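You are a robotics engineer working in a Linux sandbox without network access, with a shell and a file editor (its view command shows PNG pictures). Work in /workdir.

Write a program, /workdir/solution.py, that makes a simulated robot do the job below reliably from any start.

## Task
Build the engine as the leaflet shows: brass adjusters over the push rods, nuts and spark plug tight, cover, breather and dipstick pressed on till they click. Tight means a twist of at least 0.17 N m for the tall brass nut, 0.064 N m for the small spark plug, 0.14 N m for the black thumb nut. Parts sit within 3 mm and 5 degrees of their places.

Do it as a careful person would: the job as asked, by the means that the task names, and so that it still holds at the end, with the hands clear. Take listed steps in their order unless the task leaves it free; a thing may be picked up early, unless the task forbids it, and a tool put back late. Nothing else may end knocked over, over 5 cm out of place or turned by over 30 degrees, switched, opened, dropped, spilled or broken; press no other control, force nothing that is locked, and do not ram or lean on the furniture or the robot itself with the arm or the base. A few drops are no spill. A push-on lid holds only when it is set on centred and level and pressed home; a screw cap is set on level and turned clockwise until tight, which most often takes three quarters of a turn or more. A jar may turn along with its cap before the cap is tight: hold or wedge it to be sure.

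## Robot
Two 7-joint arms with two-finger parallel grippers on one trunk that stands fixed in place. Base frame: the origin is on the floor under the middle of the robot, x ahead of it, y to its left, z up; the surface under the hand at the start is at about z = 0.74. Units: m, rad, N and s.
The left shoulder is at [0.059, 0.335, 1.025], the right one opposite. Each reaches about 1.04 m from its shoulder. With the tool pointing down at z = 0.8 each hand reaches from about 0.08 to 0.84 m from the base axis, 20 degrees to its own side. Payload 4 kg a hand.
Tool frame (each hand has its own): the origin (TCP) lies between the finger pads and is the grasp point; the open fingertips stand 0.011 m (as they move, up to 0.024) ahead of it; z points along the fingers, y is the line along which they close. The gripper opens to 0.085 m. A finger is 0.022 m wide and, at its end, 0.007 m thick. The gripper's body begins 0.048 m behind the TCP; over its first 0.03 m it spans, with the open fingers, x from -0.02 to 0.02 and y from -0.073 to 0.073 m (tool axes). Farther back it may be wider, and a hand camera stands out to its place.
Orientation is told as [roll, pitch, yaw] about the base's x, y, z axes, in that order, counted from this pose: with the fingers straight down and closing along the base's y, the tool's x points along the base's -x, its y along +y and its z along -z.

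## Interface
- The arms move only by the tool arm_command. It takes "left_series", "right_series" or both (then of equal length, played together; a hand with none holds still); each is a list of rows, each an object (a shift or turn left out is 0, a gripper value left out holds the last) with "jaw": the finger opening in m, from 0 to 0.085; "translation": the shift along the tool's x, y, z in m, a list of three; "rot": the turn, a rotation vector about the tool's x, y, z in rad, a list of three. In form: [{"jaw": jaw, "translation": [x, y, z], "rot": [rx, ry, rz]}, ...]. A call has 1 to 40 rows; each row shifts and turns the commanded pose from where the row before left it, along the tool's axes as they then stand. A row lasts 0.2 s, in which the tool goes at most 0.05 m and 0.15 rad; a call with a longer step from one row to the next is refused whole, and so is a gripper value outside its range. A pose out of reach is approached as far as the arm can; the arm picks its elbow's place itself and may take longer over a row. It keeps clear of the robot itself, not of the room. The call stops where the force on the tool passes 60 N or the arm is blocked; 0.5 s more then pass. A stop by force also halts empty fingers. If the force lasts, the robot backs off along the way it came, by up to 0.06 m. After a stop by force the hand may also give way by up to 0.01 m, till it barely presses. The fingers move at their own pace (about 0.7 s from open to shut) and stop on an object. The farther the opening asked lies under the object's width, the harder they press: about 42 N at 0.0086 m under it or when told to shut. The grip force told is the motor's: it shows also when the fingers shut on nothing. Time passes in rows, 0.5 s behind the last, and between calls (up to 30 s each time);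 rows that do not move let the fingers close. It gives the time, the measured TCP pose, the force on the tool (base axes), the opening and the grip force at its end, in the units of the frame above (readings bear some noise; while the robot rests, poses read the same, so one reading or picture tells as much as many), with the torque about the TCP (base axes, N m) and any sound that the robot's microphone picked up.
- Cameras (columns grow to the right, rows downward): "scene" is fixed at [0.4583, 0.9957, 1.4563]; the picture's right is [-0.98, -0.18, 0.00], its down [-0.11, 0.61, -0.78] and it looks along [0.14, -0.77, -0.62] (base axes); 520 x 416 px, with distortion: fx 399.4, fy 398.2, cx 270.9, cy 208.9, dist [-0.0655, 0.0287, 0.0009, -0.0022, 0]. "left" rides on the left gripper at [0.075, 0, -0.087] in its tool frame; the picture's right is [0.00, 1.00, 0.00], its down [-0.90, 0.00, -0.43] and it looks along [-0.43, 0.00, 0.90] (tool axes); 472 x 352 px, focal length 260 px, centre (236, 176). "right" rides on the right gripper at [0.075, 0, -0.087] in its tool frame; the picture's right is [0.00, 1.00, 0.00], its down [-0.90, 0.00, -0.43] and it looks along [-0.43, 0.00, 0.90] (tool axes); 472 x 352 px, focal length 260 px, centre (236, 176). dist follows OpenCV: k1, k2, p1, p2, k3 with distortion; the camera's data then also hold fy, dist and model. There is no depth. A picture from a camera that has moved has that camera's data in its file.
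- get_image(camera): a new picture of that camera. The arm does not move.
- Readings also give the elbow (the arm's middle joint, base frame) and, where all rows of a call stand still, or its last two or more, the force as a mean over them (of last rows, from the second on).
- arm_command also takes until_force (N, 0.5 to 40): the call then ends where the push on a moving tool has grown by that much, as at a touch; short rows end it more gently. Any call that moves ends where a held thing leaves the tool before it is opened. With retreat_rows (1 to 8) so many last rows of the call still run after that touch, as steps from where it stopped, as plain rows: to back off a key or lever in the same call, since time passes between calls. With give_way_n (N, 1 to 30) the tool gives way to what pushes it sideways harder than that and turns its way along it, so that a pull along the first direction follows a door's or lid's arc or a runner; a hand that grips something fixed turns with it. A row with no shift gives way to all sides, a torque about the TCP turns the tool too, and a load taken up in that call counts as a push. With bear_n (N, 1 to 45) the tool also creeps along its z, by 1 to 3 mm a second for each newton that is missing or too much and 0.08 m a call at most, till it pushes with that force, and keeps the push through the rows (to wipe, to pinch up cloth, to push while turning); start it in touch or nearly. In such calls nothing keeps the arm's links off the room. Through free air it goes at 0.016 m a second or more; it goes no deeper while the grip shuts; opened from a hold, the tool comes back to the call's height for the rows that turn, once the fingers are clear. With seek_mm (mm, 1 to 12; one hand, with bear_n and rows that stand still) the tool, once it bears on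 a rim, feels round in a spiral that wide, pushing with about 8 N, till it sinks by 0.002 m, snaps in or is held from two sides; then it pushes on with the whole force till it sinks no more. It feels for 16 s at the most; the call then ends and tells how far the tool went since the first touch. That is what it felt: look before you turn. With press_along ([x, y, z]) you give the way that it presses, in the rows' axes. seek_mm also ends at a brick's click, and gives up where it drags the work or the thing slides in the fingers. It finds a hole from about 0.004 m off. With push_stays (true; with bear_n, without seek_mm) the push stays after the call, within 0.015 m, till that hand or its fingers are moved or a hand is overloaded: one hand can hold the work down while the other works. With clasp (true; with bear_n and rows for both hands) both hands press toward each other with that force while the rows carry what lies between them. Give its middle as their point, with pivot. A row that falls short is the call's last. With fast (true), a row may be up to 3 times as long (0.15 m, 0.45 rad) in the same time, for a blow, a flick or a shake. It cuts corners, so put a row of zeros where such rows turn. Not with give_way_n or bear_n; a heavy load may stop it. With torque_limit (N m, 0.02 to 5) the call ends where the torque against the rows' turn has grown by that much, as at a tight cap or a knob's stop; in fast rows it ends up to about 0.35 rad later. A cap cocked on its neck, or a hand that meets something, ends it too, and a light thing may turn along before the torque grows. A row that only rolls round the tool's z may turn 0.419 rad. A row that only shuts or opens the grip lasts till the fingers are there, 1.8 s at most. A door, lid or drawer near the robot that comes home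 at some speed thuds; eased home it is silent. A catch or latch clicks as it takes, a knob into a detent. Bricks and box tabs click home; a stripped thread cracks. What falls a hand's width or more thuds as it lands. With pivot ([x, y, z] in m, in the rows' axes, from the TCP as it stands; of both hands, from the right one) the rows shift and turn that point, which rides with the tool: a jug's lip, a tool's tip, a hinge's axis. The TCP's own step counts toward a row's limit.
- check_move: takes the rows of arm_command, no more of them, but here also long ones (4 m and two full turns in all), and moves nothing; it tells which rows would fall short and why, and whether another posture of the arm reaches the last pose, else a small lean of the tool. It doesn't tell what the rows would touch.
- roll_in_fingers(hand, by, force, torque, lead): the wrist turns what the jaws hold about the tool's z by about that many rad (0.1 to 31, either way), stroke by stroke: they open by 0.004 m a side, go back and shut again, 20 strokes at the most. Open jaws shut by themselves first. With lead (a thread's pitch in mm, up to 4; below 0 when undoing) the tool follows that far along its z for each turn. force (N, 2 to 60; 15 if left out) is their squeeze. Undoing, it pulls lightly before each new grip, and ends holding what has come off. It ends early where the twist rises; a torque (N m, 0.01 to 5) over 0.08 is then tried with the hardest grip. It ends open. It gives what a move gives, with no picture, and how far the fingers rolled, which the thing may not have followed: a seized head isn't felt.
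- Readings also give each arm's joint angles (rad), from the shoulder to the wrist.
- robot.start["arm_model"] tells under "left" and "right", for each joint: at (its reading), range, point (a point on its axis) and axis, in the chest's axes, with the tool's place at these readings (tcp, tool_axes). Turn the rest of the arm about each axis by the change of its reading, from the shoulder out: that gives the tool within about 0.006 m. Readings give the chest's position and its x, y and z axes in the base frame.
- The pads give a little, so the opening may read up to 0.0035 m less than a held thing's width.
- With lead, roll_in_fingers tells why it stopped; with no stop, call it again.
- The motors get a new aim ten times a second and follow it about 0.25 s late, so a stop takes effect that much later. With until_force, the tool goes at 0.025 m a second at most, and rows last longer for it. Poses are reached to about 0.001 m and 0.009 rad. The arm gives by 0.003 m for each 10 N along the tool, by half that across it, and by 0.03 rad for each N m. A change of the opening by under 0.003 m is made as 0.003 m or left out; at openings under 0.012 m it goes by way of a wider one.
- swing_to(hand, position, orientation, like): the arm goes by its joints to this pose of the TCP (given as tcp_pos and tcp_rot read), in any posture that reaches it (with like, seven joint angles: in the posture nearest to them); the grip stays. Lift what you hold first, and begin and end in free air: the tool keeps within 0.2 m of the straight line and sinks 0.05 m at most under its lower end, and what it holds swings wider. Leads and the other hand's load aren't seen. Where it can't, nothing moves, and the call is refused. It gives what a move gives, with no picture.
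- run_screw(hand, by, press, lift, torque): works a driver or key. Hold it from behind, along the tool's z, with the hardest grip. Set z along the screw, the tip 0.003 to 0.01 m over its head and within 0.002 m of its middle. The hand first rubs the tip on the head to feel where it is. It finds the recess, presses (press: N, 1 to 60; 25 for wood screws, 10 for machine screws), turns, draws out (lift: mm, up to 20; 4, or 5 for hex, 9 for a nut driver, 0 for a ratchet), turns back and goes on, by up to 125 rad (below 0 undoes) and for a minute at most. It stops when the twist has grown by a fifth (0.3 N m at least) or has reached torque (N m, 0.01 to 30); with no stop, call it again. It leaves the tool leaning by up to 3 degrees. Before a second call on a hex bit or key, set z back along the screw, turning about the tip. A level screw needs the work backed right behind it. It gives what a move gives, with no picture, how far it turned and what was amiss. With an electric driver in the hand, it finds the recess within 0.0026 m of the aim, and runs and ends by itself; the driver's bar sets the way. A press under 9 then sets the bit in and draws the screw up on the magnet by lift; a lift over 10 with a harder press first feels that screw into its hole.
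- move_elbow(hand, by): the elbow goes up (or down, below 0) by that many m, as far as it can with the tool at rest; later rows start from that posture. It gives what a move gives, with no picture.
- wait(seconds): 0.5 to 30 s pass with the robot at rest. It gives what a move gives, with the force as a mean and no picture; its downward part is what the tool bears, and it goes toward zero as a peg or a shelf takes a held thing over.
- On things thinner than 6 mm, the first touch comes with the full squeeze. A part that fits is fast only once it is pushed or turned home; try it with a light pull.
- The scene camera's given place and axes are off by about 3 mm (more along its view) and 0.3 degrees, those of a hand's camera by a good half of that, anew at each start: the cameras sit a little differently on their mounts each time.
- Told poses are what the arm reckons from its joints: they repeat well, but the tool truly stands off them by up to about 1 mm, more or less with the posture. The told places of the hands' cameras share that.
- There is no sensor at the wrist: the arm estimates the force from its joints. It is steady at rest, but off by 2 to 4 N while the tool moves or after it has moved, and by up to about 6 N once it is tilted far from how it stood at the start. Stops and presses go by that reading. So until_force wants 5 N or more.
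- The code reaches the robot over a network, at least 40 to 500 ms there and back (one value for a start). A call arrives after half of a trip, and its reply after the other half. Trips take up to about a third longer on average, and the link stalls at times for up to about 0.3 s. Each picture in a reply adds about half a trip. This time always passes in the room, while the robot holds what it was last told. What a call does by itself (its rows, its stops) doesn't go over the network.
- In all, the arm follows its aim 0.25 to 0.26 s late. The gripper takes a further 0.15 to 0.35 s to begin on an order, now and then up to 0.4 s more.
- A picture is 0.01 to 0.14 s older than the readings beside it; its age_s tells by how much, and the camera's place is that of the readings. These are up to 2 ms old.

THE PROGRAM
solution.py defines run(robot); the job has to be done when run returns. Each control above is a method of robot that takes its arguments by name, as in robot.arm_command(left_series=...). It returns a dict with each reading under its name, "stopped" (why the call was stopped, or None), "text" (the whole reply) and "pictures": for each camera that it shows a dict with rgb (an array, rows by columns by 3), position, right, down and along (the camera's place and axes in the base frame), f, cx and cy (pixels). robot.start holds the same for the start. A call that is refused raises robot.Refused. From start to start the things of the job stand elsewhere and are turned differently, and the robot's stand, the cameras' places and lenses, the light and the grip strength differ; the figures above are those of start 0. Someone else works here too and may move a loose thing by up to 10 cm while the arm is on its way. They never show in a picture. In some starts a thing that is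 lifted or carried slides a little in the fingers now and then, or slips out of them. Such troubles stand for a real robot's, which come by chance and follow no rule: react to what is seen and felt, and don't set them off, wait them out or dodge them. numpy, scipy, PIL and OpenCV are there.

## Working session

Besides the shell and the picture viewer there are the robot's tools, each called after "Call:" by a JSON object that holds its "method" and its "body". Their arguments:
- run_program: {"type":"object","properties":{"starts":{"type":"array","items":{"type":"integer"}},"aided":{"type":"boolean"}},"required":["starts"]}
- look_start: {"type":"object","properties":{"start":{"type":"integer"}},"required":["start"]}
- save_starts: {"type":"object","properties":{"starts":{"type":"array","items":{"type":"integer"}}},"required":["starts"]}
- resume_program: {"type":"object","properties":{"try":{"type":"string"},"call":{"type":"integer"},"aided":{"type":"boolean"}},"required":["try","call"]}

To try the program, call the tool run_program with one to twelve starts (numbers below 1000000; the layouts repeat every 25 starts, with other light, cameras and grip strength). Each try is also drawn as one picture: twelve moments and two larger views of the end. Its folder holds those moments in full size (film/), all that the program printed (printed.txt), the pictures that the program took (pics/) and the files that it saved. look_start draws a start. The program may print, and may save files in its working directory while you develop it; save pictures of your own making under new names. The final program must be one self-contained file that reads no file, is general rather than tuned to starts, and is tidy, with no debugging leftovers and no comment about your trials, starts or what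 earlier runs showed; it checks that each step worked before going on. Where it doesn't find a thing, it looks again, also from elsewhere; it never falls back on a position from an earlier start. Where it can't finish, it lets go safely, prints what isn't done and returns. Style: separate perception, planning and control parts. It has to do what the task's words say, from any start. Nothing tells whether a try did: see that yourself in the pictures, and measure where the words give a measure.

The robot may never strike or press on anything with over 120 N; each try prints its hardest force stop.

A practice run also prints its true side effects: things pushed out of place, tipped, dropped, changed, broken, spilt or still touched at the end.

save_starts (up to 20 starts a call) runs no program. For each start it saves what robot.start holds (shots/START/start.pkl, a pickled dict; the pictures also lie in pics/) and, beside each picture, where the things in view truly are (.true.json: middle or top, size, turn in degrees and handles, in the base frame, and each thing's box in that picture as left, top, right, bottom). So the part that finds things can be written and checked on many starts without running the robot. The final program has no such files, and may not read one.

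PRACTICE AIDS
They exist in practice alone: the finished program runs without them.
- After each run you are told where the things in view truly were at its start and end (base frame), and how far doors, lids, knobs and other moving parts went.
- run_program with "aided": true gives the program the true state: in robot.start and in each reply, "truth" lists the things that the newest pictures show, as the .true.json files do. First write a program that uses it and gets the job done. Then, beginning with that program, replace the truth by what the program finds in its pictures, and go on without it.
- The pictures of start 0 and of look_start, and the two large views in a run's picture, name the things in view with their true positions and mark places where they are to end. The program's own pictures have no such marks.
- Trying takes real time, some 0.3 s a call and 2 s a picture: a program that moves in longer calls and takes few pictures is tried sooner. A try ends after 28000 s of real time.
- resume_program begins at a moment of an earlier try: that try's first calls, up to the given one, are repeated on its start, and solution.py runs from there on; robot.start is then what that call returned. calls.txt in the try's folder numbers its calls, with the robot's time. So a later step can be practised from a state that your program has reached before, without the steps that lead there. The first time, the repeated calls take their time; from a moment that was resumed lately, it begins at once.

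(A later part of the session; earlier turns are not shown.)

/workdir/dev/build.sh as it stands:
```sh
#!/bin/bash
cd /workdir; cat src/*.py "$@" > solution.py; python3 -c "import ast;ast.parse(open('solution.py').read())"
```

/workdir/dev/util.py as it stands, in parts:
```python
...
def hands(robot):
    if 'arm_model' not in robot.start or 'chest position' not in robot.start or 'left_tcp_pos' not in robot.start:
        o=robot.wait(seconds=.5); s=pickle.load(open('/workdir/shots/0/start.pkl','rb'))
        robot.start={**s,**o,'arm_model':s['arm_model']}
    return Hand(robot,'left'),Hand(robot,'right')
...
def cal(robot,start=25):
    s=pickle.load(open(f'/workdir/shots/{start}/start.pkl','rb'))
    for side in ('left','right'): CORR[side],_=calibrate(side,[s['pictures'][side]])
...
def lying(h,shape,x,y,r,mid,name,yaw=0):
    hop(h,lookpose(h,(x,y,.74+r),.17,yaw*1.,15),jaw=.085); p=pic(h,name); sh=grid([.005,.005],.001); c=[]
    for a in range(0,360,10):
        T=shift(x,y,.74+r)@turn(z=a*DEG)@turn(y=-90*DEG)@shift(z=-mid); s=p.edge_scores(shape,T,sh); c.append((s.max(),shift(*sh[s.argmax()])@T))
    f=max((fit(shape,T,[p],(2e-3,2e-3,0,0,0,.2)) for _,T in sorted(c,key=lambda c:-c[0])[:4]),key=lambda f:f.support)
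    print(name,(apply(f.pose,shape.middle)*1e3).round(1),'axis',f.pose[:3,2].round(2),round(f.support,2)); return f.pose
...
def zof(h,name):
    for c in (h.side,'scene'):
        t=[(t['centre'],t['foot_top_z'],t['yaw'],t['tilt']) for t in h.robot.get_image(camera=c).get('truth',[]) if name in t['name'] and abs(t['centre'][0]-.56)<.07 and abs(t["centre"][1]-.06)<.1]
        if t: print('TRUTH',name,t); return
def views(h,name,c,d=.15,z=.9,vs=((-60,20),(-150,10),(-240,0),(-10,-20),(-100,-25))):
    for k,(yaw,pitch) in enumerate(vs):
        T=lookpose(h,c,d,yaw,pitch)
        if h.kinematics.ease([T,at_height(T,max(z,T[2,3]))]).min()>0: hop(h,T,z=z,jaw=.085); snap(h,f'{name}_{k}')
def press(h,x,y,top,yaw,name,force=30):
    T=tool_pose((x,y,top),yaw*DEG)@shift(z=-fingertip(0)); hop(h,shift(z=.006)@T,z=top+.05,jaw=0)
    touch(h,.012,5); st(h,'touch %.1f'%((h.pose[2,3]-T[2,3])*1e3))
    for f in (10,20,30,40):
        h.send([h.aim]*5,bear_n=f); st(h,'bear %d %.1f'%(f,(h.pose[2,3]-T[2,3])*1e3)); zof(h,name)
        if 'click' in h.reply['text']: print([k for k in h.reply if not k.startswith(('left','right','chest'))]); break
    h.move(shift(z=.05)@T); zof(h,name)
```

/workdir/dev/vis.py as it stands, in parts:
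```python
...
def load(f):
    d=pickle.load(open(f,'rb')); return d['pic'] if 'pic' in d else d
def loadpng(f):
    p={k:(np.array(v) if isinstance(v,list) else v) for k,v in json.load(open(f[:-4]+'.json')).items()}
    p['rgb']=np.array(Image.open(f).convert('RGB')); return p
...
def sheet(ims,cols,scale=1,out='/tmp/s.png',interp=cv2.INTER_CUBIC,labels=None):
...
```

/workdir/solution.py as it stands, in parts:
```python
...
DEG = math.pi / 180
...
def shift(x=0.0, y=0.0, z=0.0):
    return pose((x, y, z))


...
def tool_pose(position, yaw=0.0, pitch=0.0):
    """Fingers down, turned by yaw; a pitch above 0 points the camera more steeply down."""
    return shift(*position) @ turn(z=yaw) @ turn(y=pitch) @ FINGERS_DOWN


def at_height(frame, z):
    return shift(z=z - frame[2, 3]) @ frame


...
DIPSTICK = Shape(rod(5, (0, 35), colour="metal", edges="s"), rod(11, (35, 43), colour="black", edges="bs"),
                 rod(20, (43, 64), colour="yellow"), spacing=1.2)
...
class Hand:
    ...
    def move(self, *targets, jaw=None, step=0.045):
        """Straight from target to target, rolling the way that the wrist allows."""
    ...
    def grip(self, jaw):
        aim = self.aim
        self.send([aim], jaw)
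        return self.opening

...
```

```bash
cd /workdir; tail -1 runs/031_start25/calls.txt
sed -i "s/if 'click' in h.reply/if 'heard' in h.reply/; s/    h.move(shift(z=.05)@T); zof(h,name)/    a=h.aim; h.send([shift(z=.02*k)@a for k in (1,2,3,3)]); st(h,'off'); zof(h,name)/" dev/util.py
cat > dev/ex16.py <<'E'
def run(robot):
    L,R=hands(robot); cal(robot)
    L.grip(.058); zof(L,'cover'); L.move(shift(z=.05)@L.aim)
    press(L,.5474,.1,.961,180,'cover')
    views(L,'coveron',(.5474,.1,.95),z=1.0,vs=((180,20),(90,10),(0,10),(270,10),(45,-15),(135,-25)))
    L.move(at_height(L.aim,1.05),tool_pose([.35,.45,1.05],90*DEG))
    ims=robot.get_image(camera='right')
    P=lying(R,DIPSTICK,.562,-.1,.010,.032,'dip',-230)
E
dev/build.sh dev/util.py dev/ex16.py; sed -i 's/hop(h,lookpose(h,(x,y,.74+r),.17,yaw\*1.,15),jaw=.085)/hop(h,lookpose(h,(x,y,.74+r),.17,yaw*1.,0),jaw=.085)/' solution.py
```

```text
492 1518.9 s arm_command
```

Call:
{"method": "resume_program", "body": {"try": "runs/031_start25", "call": 492, "aided": true}}

```text
start 25: the program ran to its end; ended at 1568 s after 25 calls; force stops 0; side effects: none; picture: runs/032_start25/film.png
truly, at the start (base frame, m): cam follower middle [0.645, -0.145, 0.754], turned 8.0 degrees; push rod middle [0.7, -0.241, 0.791], turned -90.0 degrees; push rod middle [0.7, -0.283, 0.791], turned -90.0 degrees; yellow base gasket middle [0.696, 0.338, 0.753], turned -87.0 degrees; cylinder barrel middle [0.387, 0.252, 0.768], turned 81.0 degrees; copper head gasket middle [0.702, 0.474, 0.753], turned -94.0 degrees; finned cylinder head middle [0.385, 0.512, 0.774], turned 133.0 degrees; rocker assembly middle [0.574, -0.331, 0.756], turned -54.0 degrees; tall brass nut middle [0.588, -0.218, 0.751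], turned 94.0 degrees; tall brass nut middle [0.744, -0.042, 0.751], turned -145.0 degrees; tall brass nut middle [0.636, -0.405, 0.751], turned -138.0 degrees; tall brass nut middle [0.738, 0.092, 0.751], turned -175.0 degrees; small spark plug middle [0.7, -0.199, 0.78], turned -90.0 degrees; black thumb nut middle [0.715, 0.002, 0.747], turned -7.0 degrees; red rocker cover middle [0.836, -0.054, 0.762], turned 60.0 degrees; blue breather middle [0.414, -0.179, 0.754], turned -19.0 degrees
truly, at the end (base frame, m): cylinder barrel middle [0.563, 0.1, 0.849], turned -90.0 degrees; finned cylinder head middle [0.562, 0.1, 0.913], turned -90.0 degrees; tall brass nut middle [0.54, 0.06, 0.92], turned 8.0 degrees; tall brass nut middle [0.744, -0.042, 0.751], turned -145.0 degrees; tall brass nut middle [0.738, 0.092, 0.751], turned -175.0 degrees; small spark plug middle [0.599, 0.1, 0.927], turned 41.0 degrees; red rocker cover middle [0.547, 0.1, 0.935], turned 90.0 degrees; blue breather middle [0.6, -0.008, 0.824], turned -179.0 degrees; yellow dipstick middle [0.562, -0.1, 0.749], turned -22.0 degrees
TRUTH cover [([0.547, 0.1, 0.936], [0.914, 0.959], 90.0, 0)]
touch -2.7 l [547.6 100.1 982. ] F [-1.   0.4  1.6] w 0.0 g 34.2 t 1528.1 | ["stopped in row 12 (left hand): the force on the tool changed by as much as was asked; the commanded pose now lies on the row's line, as far along as the tool got"]
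bear 10 -2.9 l [547.6 100.  981.8] F [-2.7  1.3  9.8] w 0.0 g 33.0 t 1529.7 | []
TRUTH cover [([0.547, 0.099, 0.936], [0.914, 0.959], 90.0, 0)]
bear 20 -4.1 l [547.4 100.3 980.6] F [-6.1  3.7 20.8] w 0.0 g 33.1 t 1531.5 | ['heard: snap']
TRUTH cover [([0.547, 0.1, 0.935], [0.913, 0.958], 90.0, 0)]
['stopped', 'text', 't', 'heard', 'truth', 'pictures']
off l [ 547.8  100.  1028.4] F [-0.9 -0.5 -1.9] w 0.0 g 34.7 t 1533.1 | []
TRUTH cover [([0.547, 0.1, 0.935], [0.913, 0.958], 90.0, 0)]
dip [560.9 -99.6 750. ] axis [-0.94  0.35  0.  ] 0.5
```

```bash
cd /workdir
python - <<'E'
import sys; sys.path.insert(0,'dev')
from vis import *
ims=[loadpng(f'shots/{s}/pics/000_scene.png')['rgb'][40:,:] for s in range(12)]
sheet(ims,4,.92,labels=list(range(12)))
for s in range(12):
    things={}
    for c in ['scene','left','right']:
        for t in json.load(open(f'shots/{s}/pics/000_{c}.true.json'))['things']: things[(t['name'],tuple(t['centre']))]=t
    print(s,' '.join('%s(%d,%d%s)'%(k[0].split()[-1][:4] if 'gasket' not in k[0] else k[0][:3],k[1][0]*1e3,k[1][1]*1e3,'' if things[k]['foot_top_z'][0]==.74 or 'gask' in k[0] or 'rod' in k[0] or 'plug' in k[0] else ' z%g'%things[k]['foot_top_z'][0]) for k in sorted(things)))
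E
```

```text
0 nut(715,2) brea(414,-179) foll(645,-145) cop(702,474) barr(387,252) head(385,512) rod(700,-283) rod(700,-241) cove(836,-54) asse(574,-331) plug(700,-199) nut(588,-218) nut(636,-405) nut(738,92) nut(744,-42) yel(696,338)
1 nut(558,-292) foll(648,-217) foll(740,196) cop(704,472) barr(487,361) head(462,539) rod(700,-283) rod(700,-241) cove(814,-315) asse(483,-374) plug(700,-199) nut(387,12) nut(416,-81) nut(484,-306) nut(683,67) yel(700,332)
2 nut(592,-302) foll(511,-269) foll(803,-62) cop(750,418) barr(549,309) head(558,472) rod(750,-333) rod(750,-291) cove(902,-370) asse(551,-158) plug(750,-249) nut(487,-121) nut(524,-62) nut(545,-404) nut(683,-318) yel(750,282)
3 nut(684,156) foll(583,-114) foll(696,21) cop(700,468) barr(498,316) head(441,520) rod(700,-283) rod(700,-241) cove(735,-435) asse(372,-94) plug(700,-199) nut(423,116) nut(571,-169) nut(749,-242) nut(784,-22) yel(700,332)
4 nut(449,90) foll(485,-22) foll(657,-52) cop(755,525) barr(599,353) head(600,548) rod(750,-233) rod(750,-191) cove(514,-215) asse(579,-128) plug(750,-149) nut(365,-120) nut(436,-322) nut(624,-281) nut(792,93) yel(750,382)
5 nut(733,-205) foll(488,-228) foll(774,-200) cop(700,420) barr(553,308) head(536,477) rod(700,-333) rod(700,-291) cove(576,-222) asse(730,-57) plug(700,-249) nut(296,-337) nut(757,129) nut(846,-161) nut(869,-227) yel(700,282)
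6 nut(507,-179) foll(322,-261) foll(616,-84 z0.746) cop(700,418) barr(350,166) head(400,503) rod(700,-333) rod(700,-291) cove(375,-116) asse(526,-250) plug(700,-249) nut(662,124) nut(728,-6) nut(789,-117) nut(799,-397) yel(697,279)
7 nut(723,79) foll(523,-248) foll(804,-272) cop(698,472) barr(531,346) head(347,385) rod(700,-283) rod(700,-241) cove(539,-362) asse(471,-18) plug(700,-199) nut(368,-42) nut(593,-435) nut(596,-179) nut(728,-18) yel(700,332)
8 nut(775,-6) foll(624,-215) foll(731,77) cop(694,469) barr(551,346) head(354,400) rod(700,-283) rod(700,-241) cove(508,-223) asse(612,-172) plug(700,-199) nut(408,109) nut(518,-338) nut(786,-123) nut(816,-178) yel(700,332)
9 nut(436,-40) foll(534,-295) foll(735,133) cop(694,461) barr(489,338) head(461,477) rod(700,-283) rod(700,-241) cove(647,-460) asse(533,-411) plug(700,-199) nut(621,-130) nut(657,-191) nut(805,-64) nut(825,-280) yel(695,334)
10 nut(624,-109) foll(478,-109) foll(688,16) cop(700,518) barr(464,415) head(543,584) rod(700,-233) rod(700,-191) cove(556,-338) asse(779,-241) plug(700,-149) nut(429,136) nut(522,295) nut(571,-132) nut(658,178) yel(700,382)
11 nut(479,-273) foll(511,-174) foll(751,214) cop(700,568) barr(385,371) head(483,608) rod(700,-183) rod(700,-141) cove(880,-69) asse(606,-31) plug(700,-99) nut(483,134 z0.739) nut(644,-306) nut(707,194) nut(712,137) yel(700,432)
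```

View /tmp/s.png

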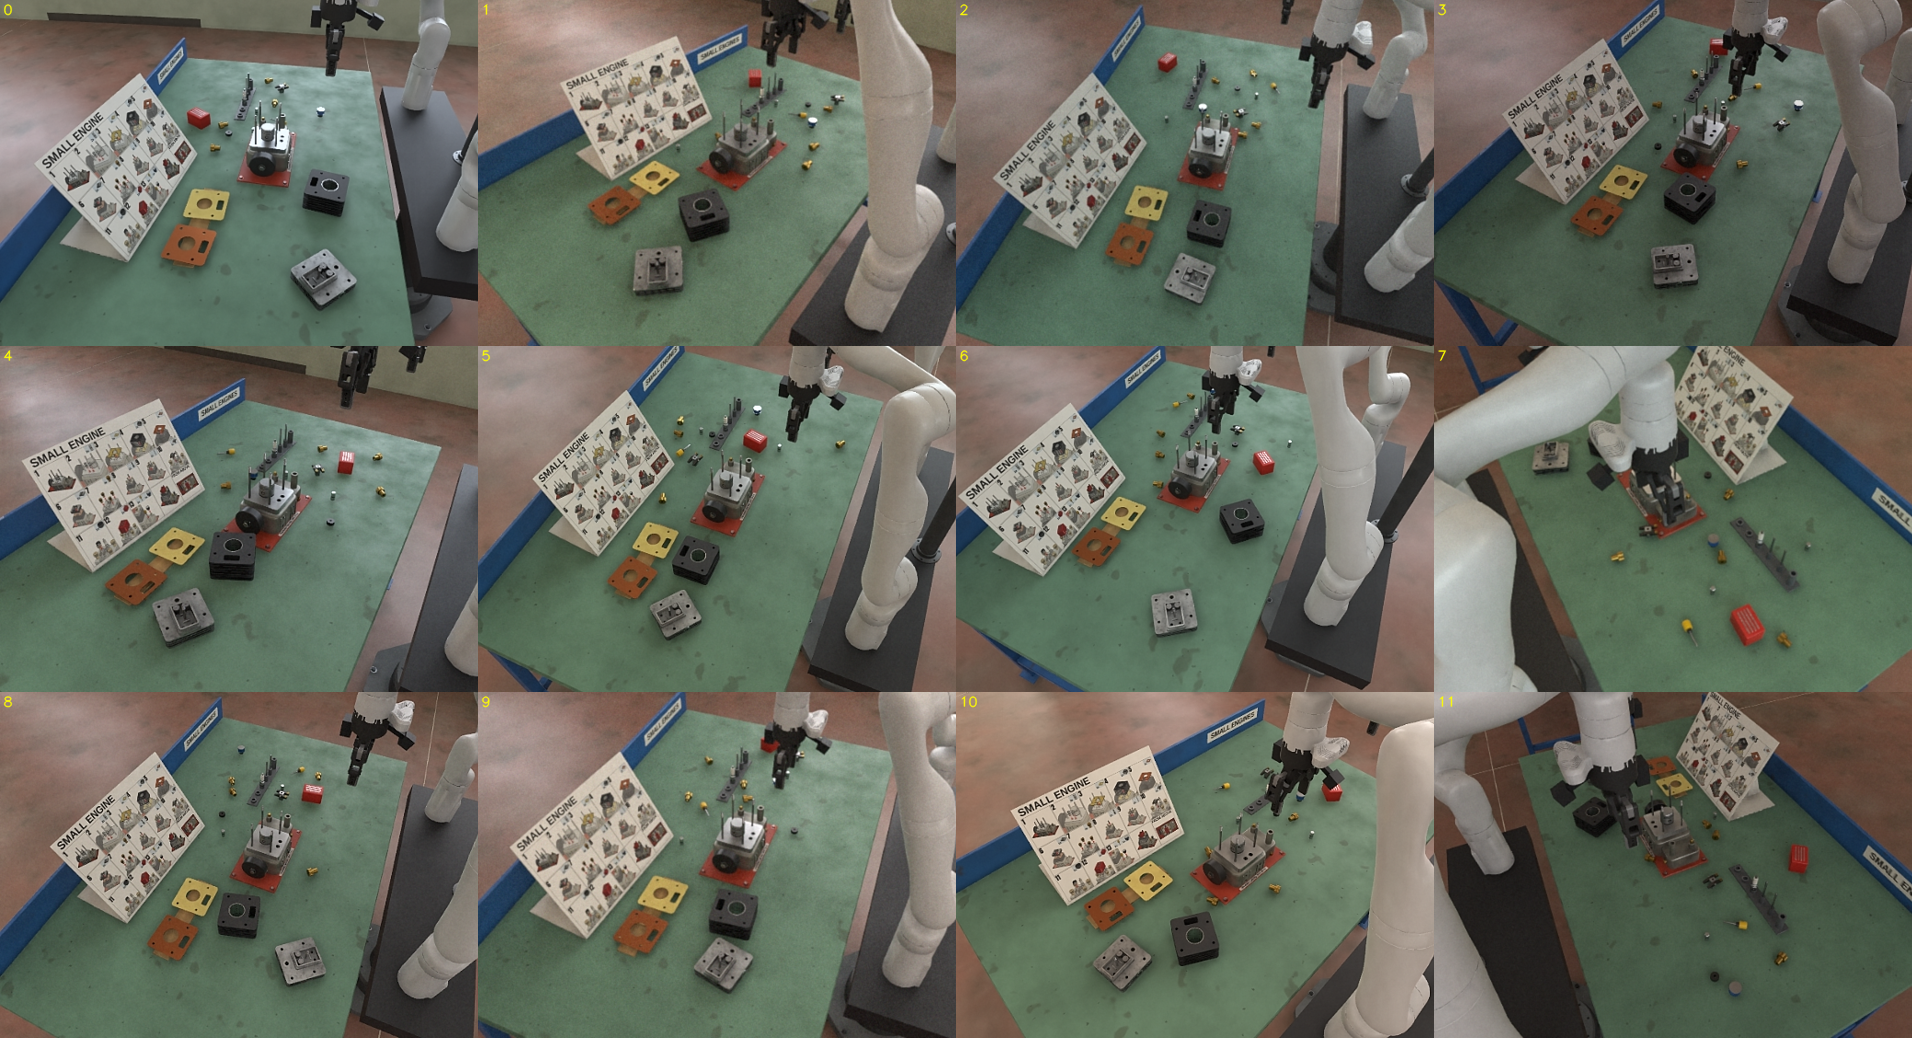

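```bash
cd /workdir && wc -l src/*.py dev/*.py && cat src/10_geometry.py src/20_shapes.py
```

```text
   99 src/10_geometry.py
  158 src/20_shapes.py
   19 src/25_gripper.py
   62 src/30_parts.py
  158 src/40_vision.py
   76 src/50_kinematics.py
   92 src/70_control.py
   61 dev/ba.py
   42 dev/cal_engine.py
   16 dev/ex1.py
   11 dev/ex10.py
   16 dev/ex11.py
   13 dev/ex12.py
   13 dev/ex13.py
   19 dev/ex14.py
   14 dev/ex15.py
    8 dev/ex16.py
   34 dev/ex2.py
   14 dev/ex3.py
   22 dev/ex4.py
   18 dev/ex5.py
   12 dev/ex6.py
   34 dev/ex7.py
   20 dev/ex8.py
   14 dev/ex9.py
   53 dev/exlib.py
   18 dev/tools.py
  117 dev/util.py
   58 dev/vis.py
 1291 total
import itertools
import math
from dataclasses import dataclass, field
from functools import cached_property, lru_cache

import cv2
import numpy as np
from scipy import ndimage
from scipy.spatial.transform import Rotation

# =============================================================================
# Geometry. Poses are 4 x 4 matrices in the base frame; lengths are in metres.
# =============================================================================

MM = 1e-3
DEG = math.pi / 180
UP = np.array([0.0, 0.0, 1.0])
FINGERS_DOWN = np.diag([-1.0, 1.0, -1.0, 1.0])


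class Trouble(Exception):
    """A step did not go as planned."""


def pose(position=(0, 0, 0), rotation=np.eye(3)):
    matrix = np.eye(4)
    matrix[:3, :3] = rotation
    matrix[:3, 3] = position
    return matrix


def shift(x=0.0, y=0.0, z=0.0):
    return pose((x, y, z))


def turn(x=0.0, y=0.0, z=0.0):
    """The pose that turns by this rotation vector."""
    return pose(rotation=cv2.Rodrigues(np.array([x, y, z], float))[0])


def inverse(frame):
    return pose(-frame[:3, :3].T @ frame[:3, 3], frame[:3, :3].T)


def apply(frame, points):
    return np.asarray(points) @ frame[:3, :3].T + frame[:3, 3]


def unit(vectors):
    return vectors / np.maximum(np.linalg.norm(vectors, axis=-1, keepdims=True), 1e-12)


def wrap(angle, period=2 * math.pi):
    return (angle + period / 2) % period - period / 2


def rotation_vector(frame):
    return Rotation.from_matrix(frame[:3, :3]).as_rotvec()


def yaw_of(frame):
    return math.atan2(frame[1, 0], frame[0, 0])


def tilt_of(frame):
    """The angle between the frame's z and the vertical."""
    return math.acos(np.clip(frame[2, 2], -1, 1))


def gap(first, second):
    """The distance and the angle between two poses."""
    step = inverse(first) @ second
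    return np.linalg.norm(step[:3, 3]), np.linalg.norm(rotation_vector(step))


def swing(start, end):
    """The shortest rotation vector that takes one direction to another."""
    axis = np.cross(start, end)
    return unit(axis) * math.atan2(np.linalg.norm(axis), np.dot(start, end))


def tool_pose(position, yaw=0.0, pitch=0.0):
    """Fingers down, turned by yaw; a pitch above 0 points the camera more steeply down."""
    return shift(*position) @ turn(z=yaw) @ turn(y=pitch) @ FINGERS_DOWN


def at_height(frame, z):
    return shift(z=z - frame[2, 3]) @ frame


def glide(start, end, step=0.045, step_angle=0.14, extra_turns=0):
    """Poses on the straight way to end; z swings the short way while the tool rolls about it."""
    lean = swing(start[:3, 2], end[:3, 2])
    roll = yaw_of(inverse(turn(*lean) @ start) @ end) + 2 * math.pi * extra_turns
    way = end[:3, 3] - start[:3, 3]
    count = max(1, math.ceil(max(np.linalg.norm(way) / step,
                                 math.hypot(np.linalg.norm(lean), roll) / step_angle)))
    return [pose(start[:3, 3] + way * s, (turn(*lean * s) @ start @ turn(z=roll * s))[:3, :3])
            for s in np.arange(1, count + 1) / count]


# =============================================================================
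# Shapes: what the camera looks for and what the hand keeps clear of.
# =============================================================================

def rounded_outline(half, corner):
    """The corners, anticlockwise, of a rectangle with rounded corners; a circle at most."""
    angles = (np.arange(24) + 0.5) * math.pi / 12
    spokes = np.stack([np.cos(angles), np.sin(angles)], 1)
    if corner == 0:
        return np.sign(spokes[::6]) * half
    return np.sign(spokes) * (np.array(half) - corner) + spokes * corner


def along_outline(outline, spacing):
    """Evenly spread points on a closed outline, with the direction that it runs there."""
    sides = np.roll(outline, -1, 0) - outline
    ends = np.cumsum(np.linalg.norm(sides, axis=1))
    count = max(10, round(ends[-1] / spacing))
    runs = (np.arange(count) + 0.5) * ends[-1] / count
    side = np.searchsorted(ends, runs)
    tangents = unit(sides[side])
    return np.roll(outline, -1, 0)[side] - tangents * (ends[side] - runs)[:, None], tangents


def lifted(flat, z=0.0):
    return np.column_stack([flat, np.broadcast_to(z, len(flat))])


class Solid:
    """A prism along its own z with a rounded rectangle as its section. Sizes are given in mm.

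    edges names those that show well: t(op rim), b(ottom rim) and s(ides). With no height
    it is a hole or a mark on a face that looks up.
    """

    def __init__(self, xs, ys, zs, corner=0.0, colour=None, edges="tbs", frame=np.eye(4)):
        bounds = np.array([xs, ys, zs], float) * MM
        self.frame = frame @ shift(*bounds.mean(1))
        self.to_local = inverse(self.frame)
        self.half = (bounds[:, 1] - bounds[:, 0]) / 2
        self.corner, self.colour, self.edges = corner * MM, colour, edges
        self.outline = rounded_outline(self.half[:2], self.corner)
        sides = unit(np.roll(self.outline, -1, 0) - self.outline)
        self.normals = np.vstack([np.cross(lifted(sides), UP), UP, -UP])
        self.offsets = np.r_[np.sum(self.normals[:-2, :2] * self.outline, 1), self.half[2], self.half[2]]

    def distance(self, points):
        """How far the points lie outside; below 0 inside."""
        beyond = np.abs(apply(self.to_local, points)) - self.half
        flat = beyond[..., :2] + self.corner
        aside = (np.linalg.norm(np.maximum(flat, 0), axis=-1) + np.minimum(flat.max(-1), 0)
                 - self.corner)
        above = beyond[..., 2]
        return (np.hypot(np.maximum(aside, 0), np.maximum(above, 0))
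                + np.minimum(np.maximum(aside, above), 0))

    def hides(self, points, eye):
        """Which of the points it hides from the eye."""
        inside = self.offsets - 0.25 * MM
        start = apply(self.to_local, points) @ self.normals.T - inside
        end = apply(self.to_local, eye) @ self.normals.T - inside
        with np.errstate(divide="ignore", invalid="ignore"):
            crossing = start / (start - end)
        enters = np.where(start > 0, np.where(end < 0, crossing, 2.0), 0.0).max(1)
        leaves = np.where((start <= 0) & (end > 0), crossing, 1.0).min(1)
        return enters < leaves

    def edge_samples(self, spacing):
        """Rows of point, tangent and the normals of the two faces that meet there, and
        whether the edge is a crease, which shows inside the silhouette too."""
        rows = []
        points, tangents = along_outline(self.outline, spacing)
        outward = np.cross(lifted(tangents), UP)
        for name, side in (("t", 1), ("b", -1)):
            if name in self.edges:
                cap = np.tile(UP * side, (len(points), 1))
                rows.append([lifted(points, side * self.half[2]), lifted(tangents),
                             outward if self.half[2] else cap, cap, np.ones(len(points), bool)])
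        if "s" in self.edges:
            count, walls = max(1, round(2 * self.half[2] / spacing)), self.normals[:-2]
            for z in ((np.arange(count) + 0.5) * 2 / count - 1) * self.half[2]:
                rows.append([lifted(self.outline, z), np.tile(UP, (len(walls), 1)), walls,
                             np.roll(walls, 1, 0), np.zeros(len(walls), bool)])
        return [[apply(self.frame, row[0])] + [v @ self.frame[:3, :3].T for v in row[1:4]] + [row[4]]
                for row in rows]

    def face_samples(self, spacing, inset=0.0):
        """Points spread over the surface, at least inset from its edges, and their normals."""
        def spread(half):
            count = max(2, math.ceil(2 * (half - inset) / spacing) + 1)
            return np.linspace(-1, 1, count) * max(half - inset, 0)
        rim, tangents = along_outline(self.outline, spacing)
        points = [lifted(rim, z) for z in spread(self.half[2])] if self.half[2] else []
        normals = [np.cross(lifted(tangents), UP)] * len(points)
        grid = np.array(list(itertools.product(spread(self.half[0]), spread(self.half[1]))))
        grid = grid[(grid @ self.normals[:-2, :2].T <= self.offsets[:-2] - inset + 1e-6).all(1)]
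        grid = np.vstack([grid, [[0, 0]]])
        for side in (1, -1) if self.half[2] else (1,):
            points.append(lifted(grid, side * self.half[2]))
            normals.append(np.tile(UP * side, (len(grid), 1)))
        return apply(self.frame, np.vstack(points)), np.vstack(normals) @ self.frame[:3, :3].T


def rod(diameter, zs, x=0.0, y=0.0, **looks):
    radius = diameter / 2
    return Solid((x - radius, x + radius), (y - radius, y + radius), zs, radius, **looks)


def hole(diameter, z, x=0.0, y=0.0, colour=None):
    return rod(diameter, (z, z), x, y, colour=colour, edges="t")


class Shape:
    """Solids that make up one thing, with samples of its edges."""

    def __init__(self, *solids, spacing=1.5):
        self.solids, self.spacing = solids, spacing * MM
        self.bodies = [solid for solid in solids if solid.half[2] > 0]
        rows = [row for solid in solids for row in solid.edge_samples(self.spacing)]
        self.edges = [np.concatenate(column) for column in zip(*rows)]
        self.hull = np.vstack([apply(body.frame, lifted(body.outline, side * body.half[2]))
                               for body in self.bodies or solids for side in (1, -1)])
        self.middle = (self.hull.min(0) + self.hull.max(0)) / 2
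        self.radius = np.linalg.norm(self.hull - self.middle, axis=1).max()

    def distance(self, points):
        return np.min([body.distance(points) for body in self.bodies], 0)

    def hides(self, points, eye):
        return np.any([np.zeros(len(points), bool)] + [b.hides(points, eye) for b in self.bodies], 0)

    def visible_edges(self, eye):
        """The edge points that show from the eye, and their tangents."""
        points, tangents, first, second, crease = self.edges
        facing = [np.sum(normals * (eye - points), 1) > 0 for normals in (first, second)]
        shown = np.flatnonzero(np.where(crease, facing[0] | facing[1], facing[0] ^ facing[1]))
        shown = shown[~self.hides(points[shown], eye)]
        return points[shown], tangents[shown]


@dataclass(eq=False)
class Thing:
    """A shape at a pose."""
    shape: Shape
    pose: np.ndarray

    def distance(self, points):
        return self.shape.distance(apply(inverse(self.pose), points))

    def hides(self, points, eye):
        to_local = inverse(self.pose)
        return self.shape.hides(apply(to_local, points), apply(to_local, eye))

    @property
    def middle(self):
        return apply(self.pose, self.shape.middle)
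```

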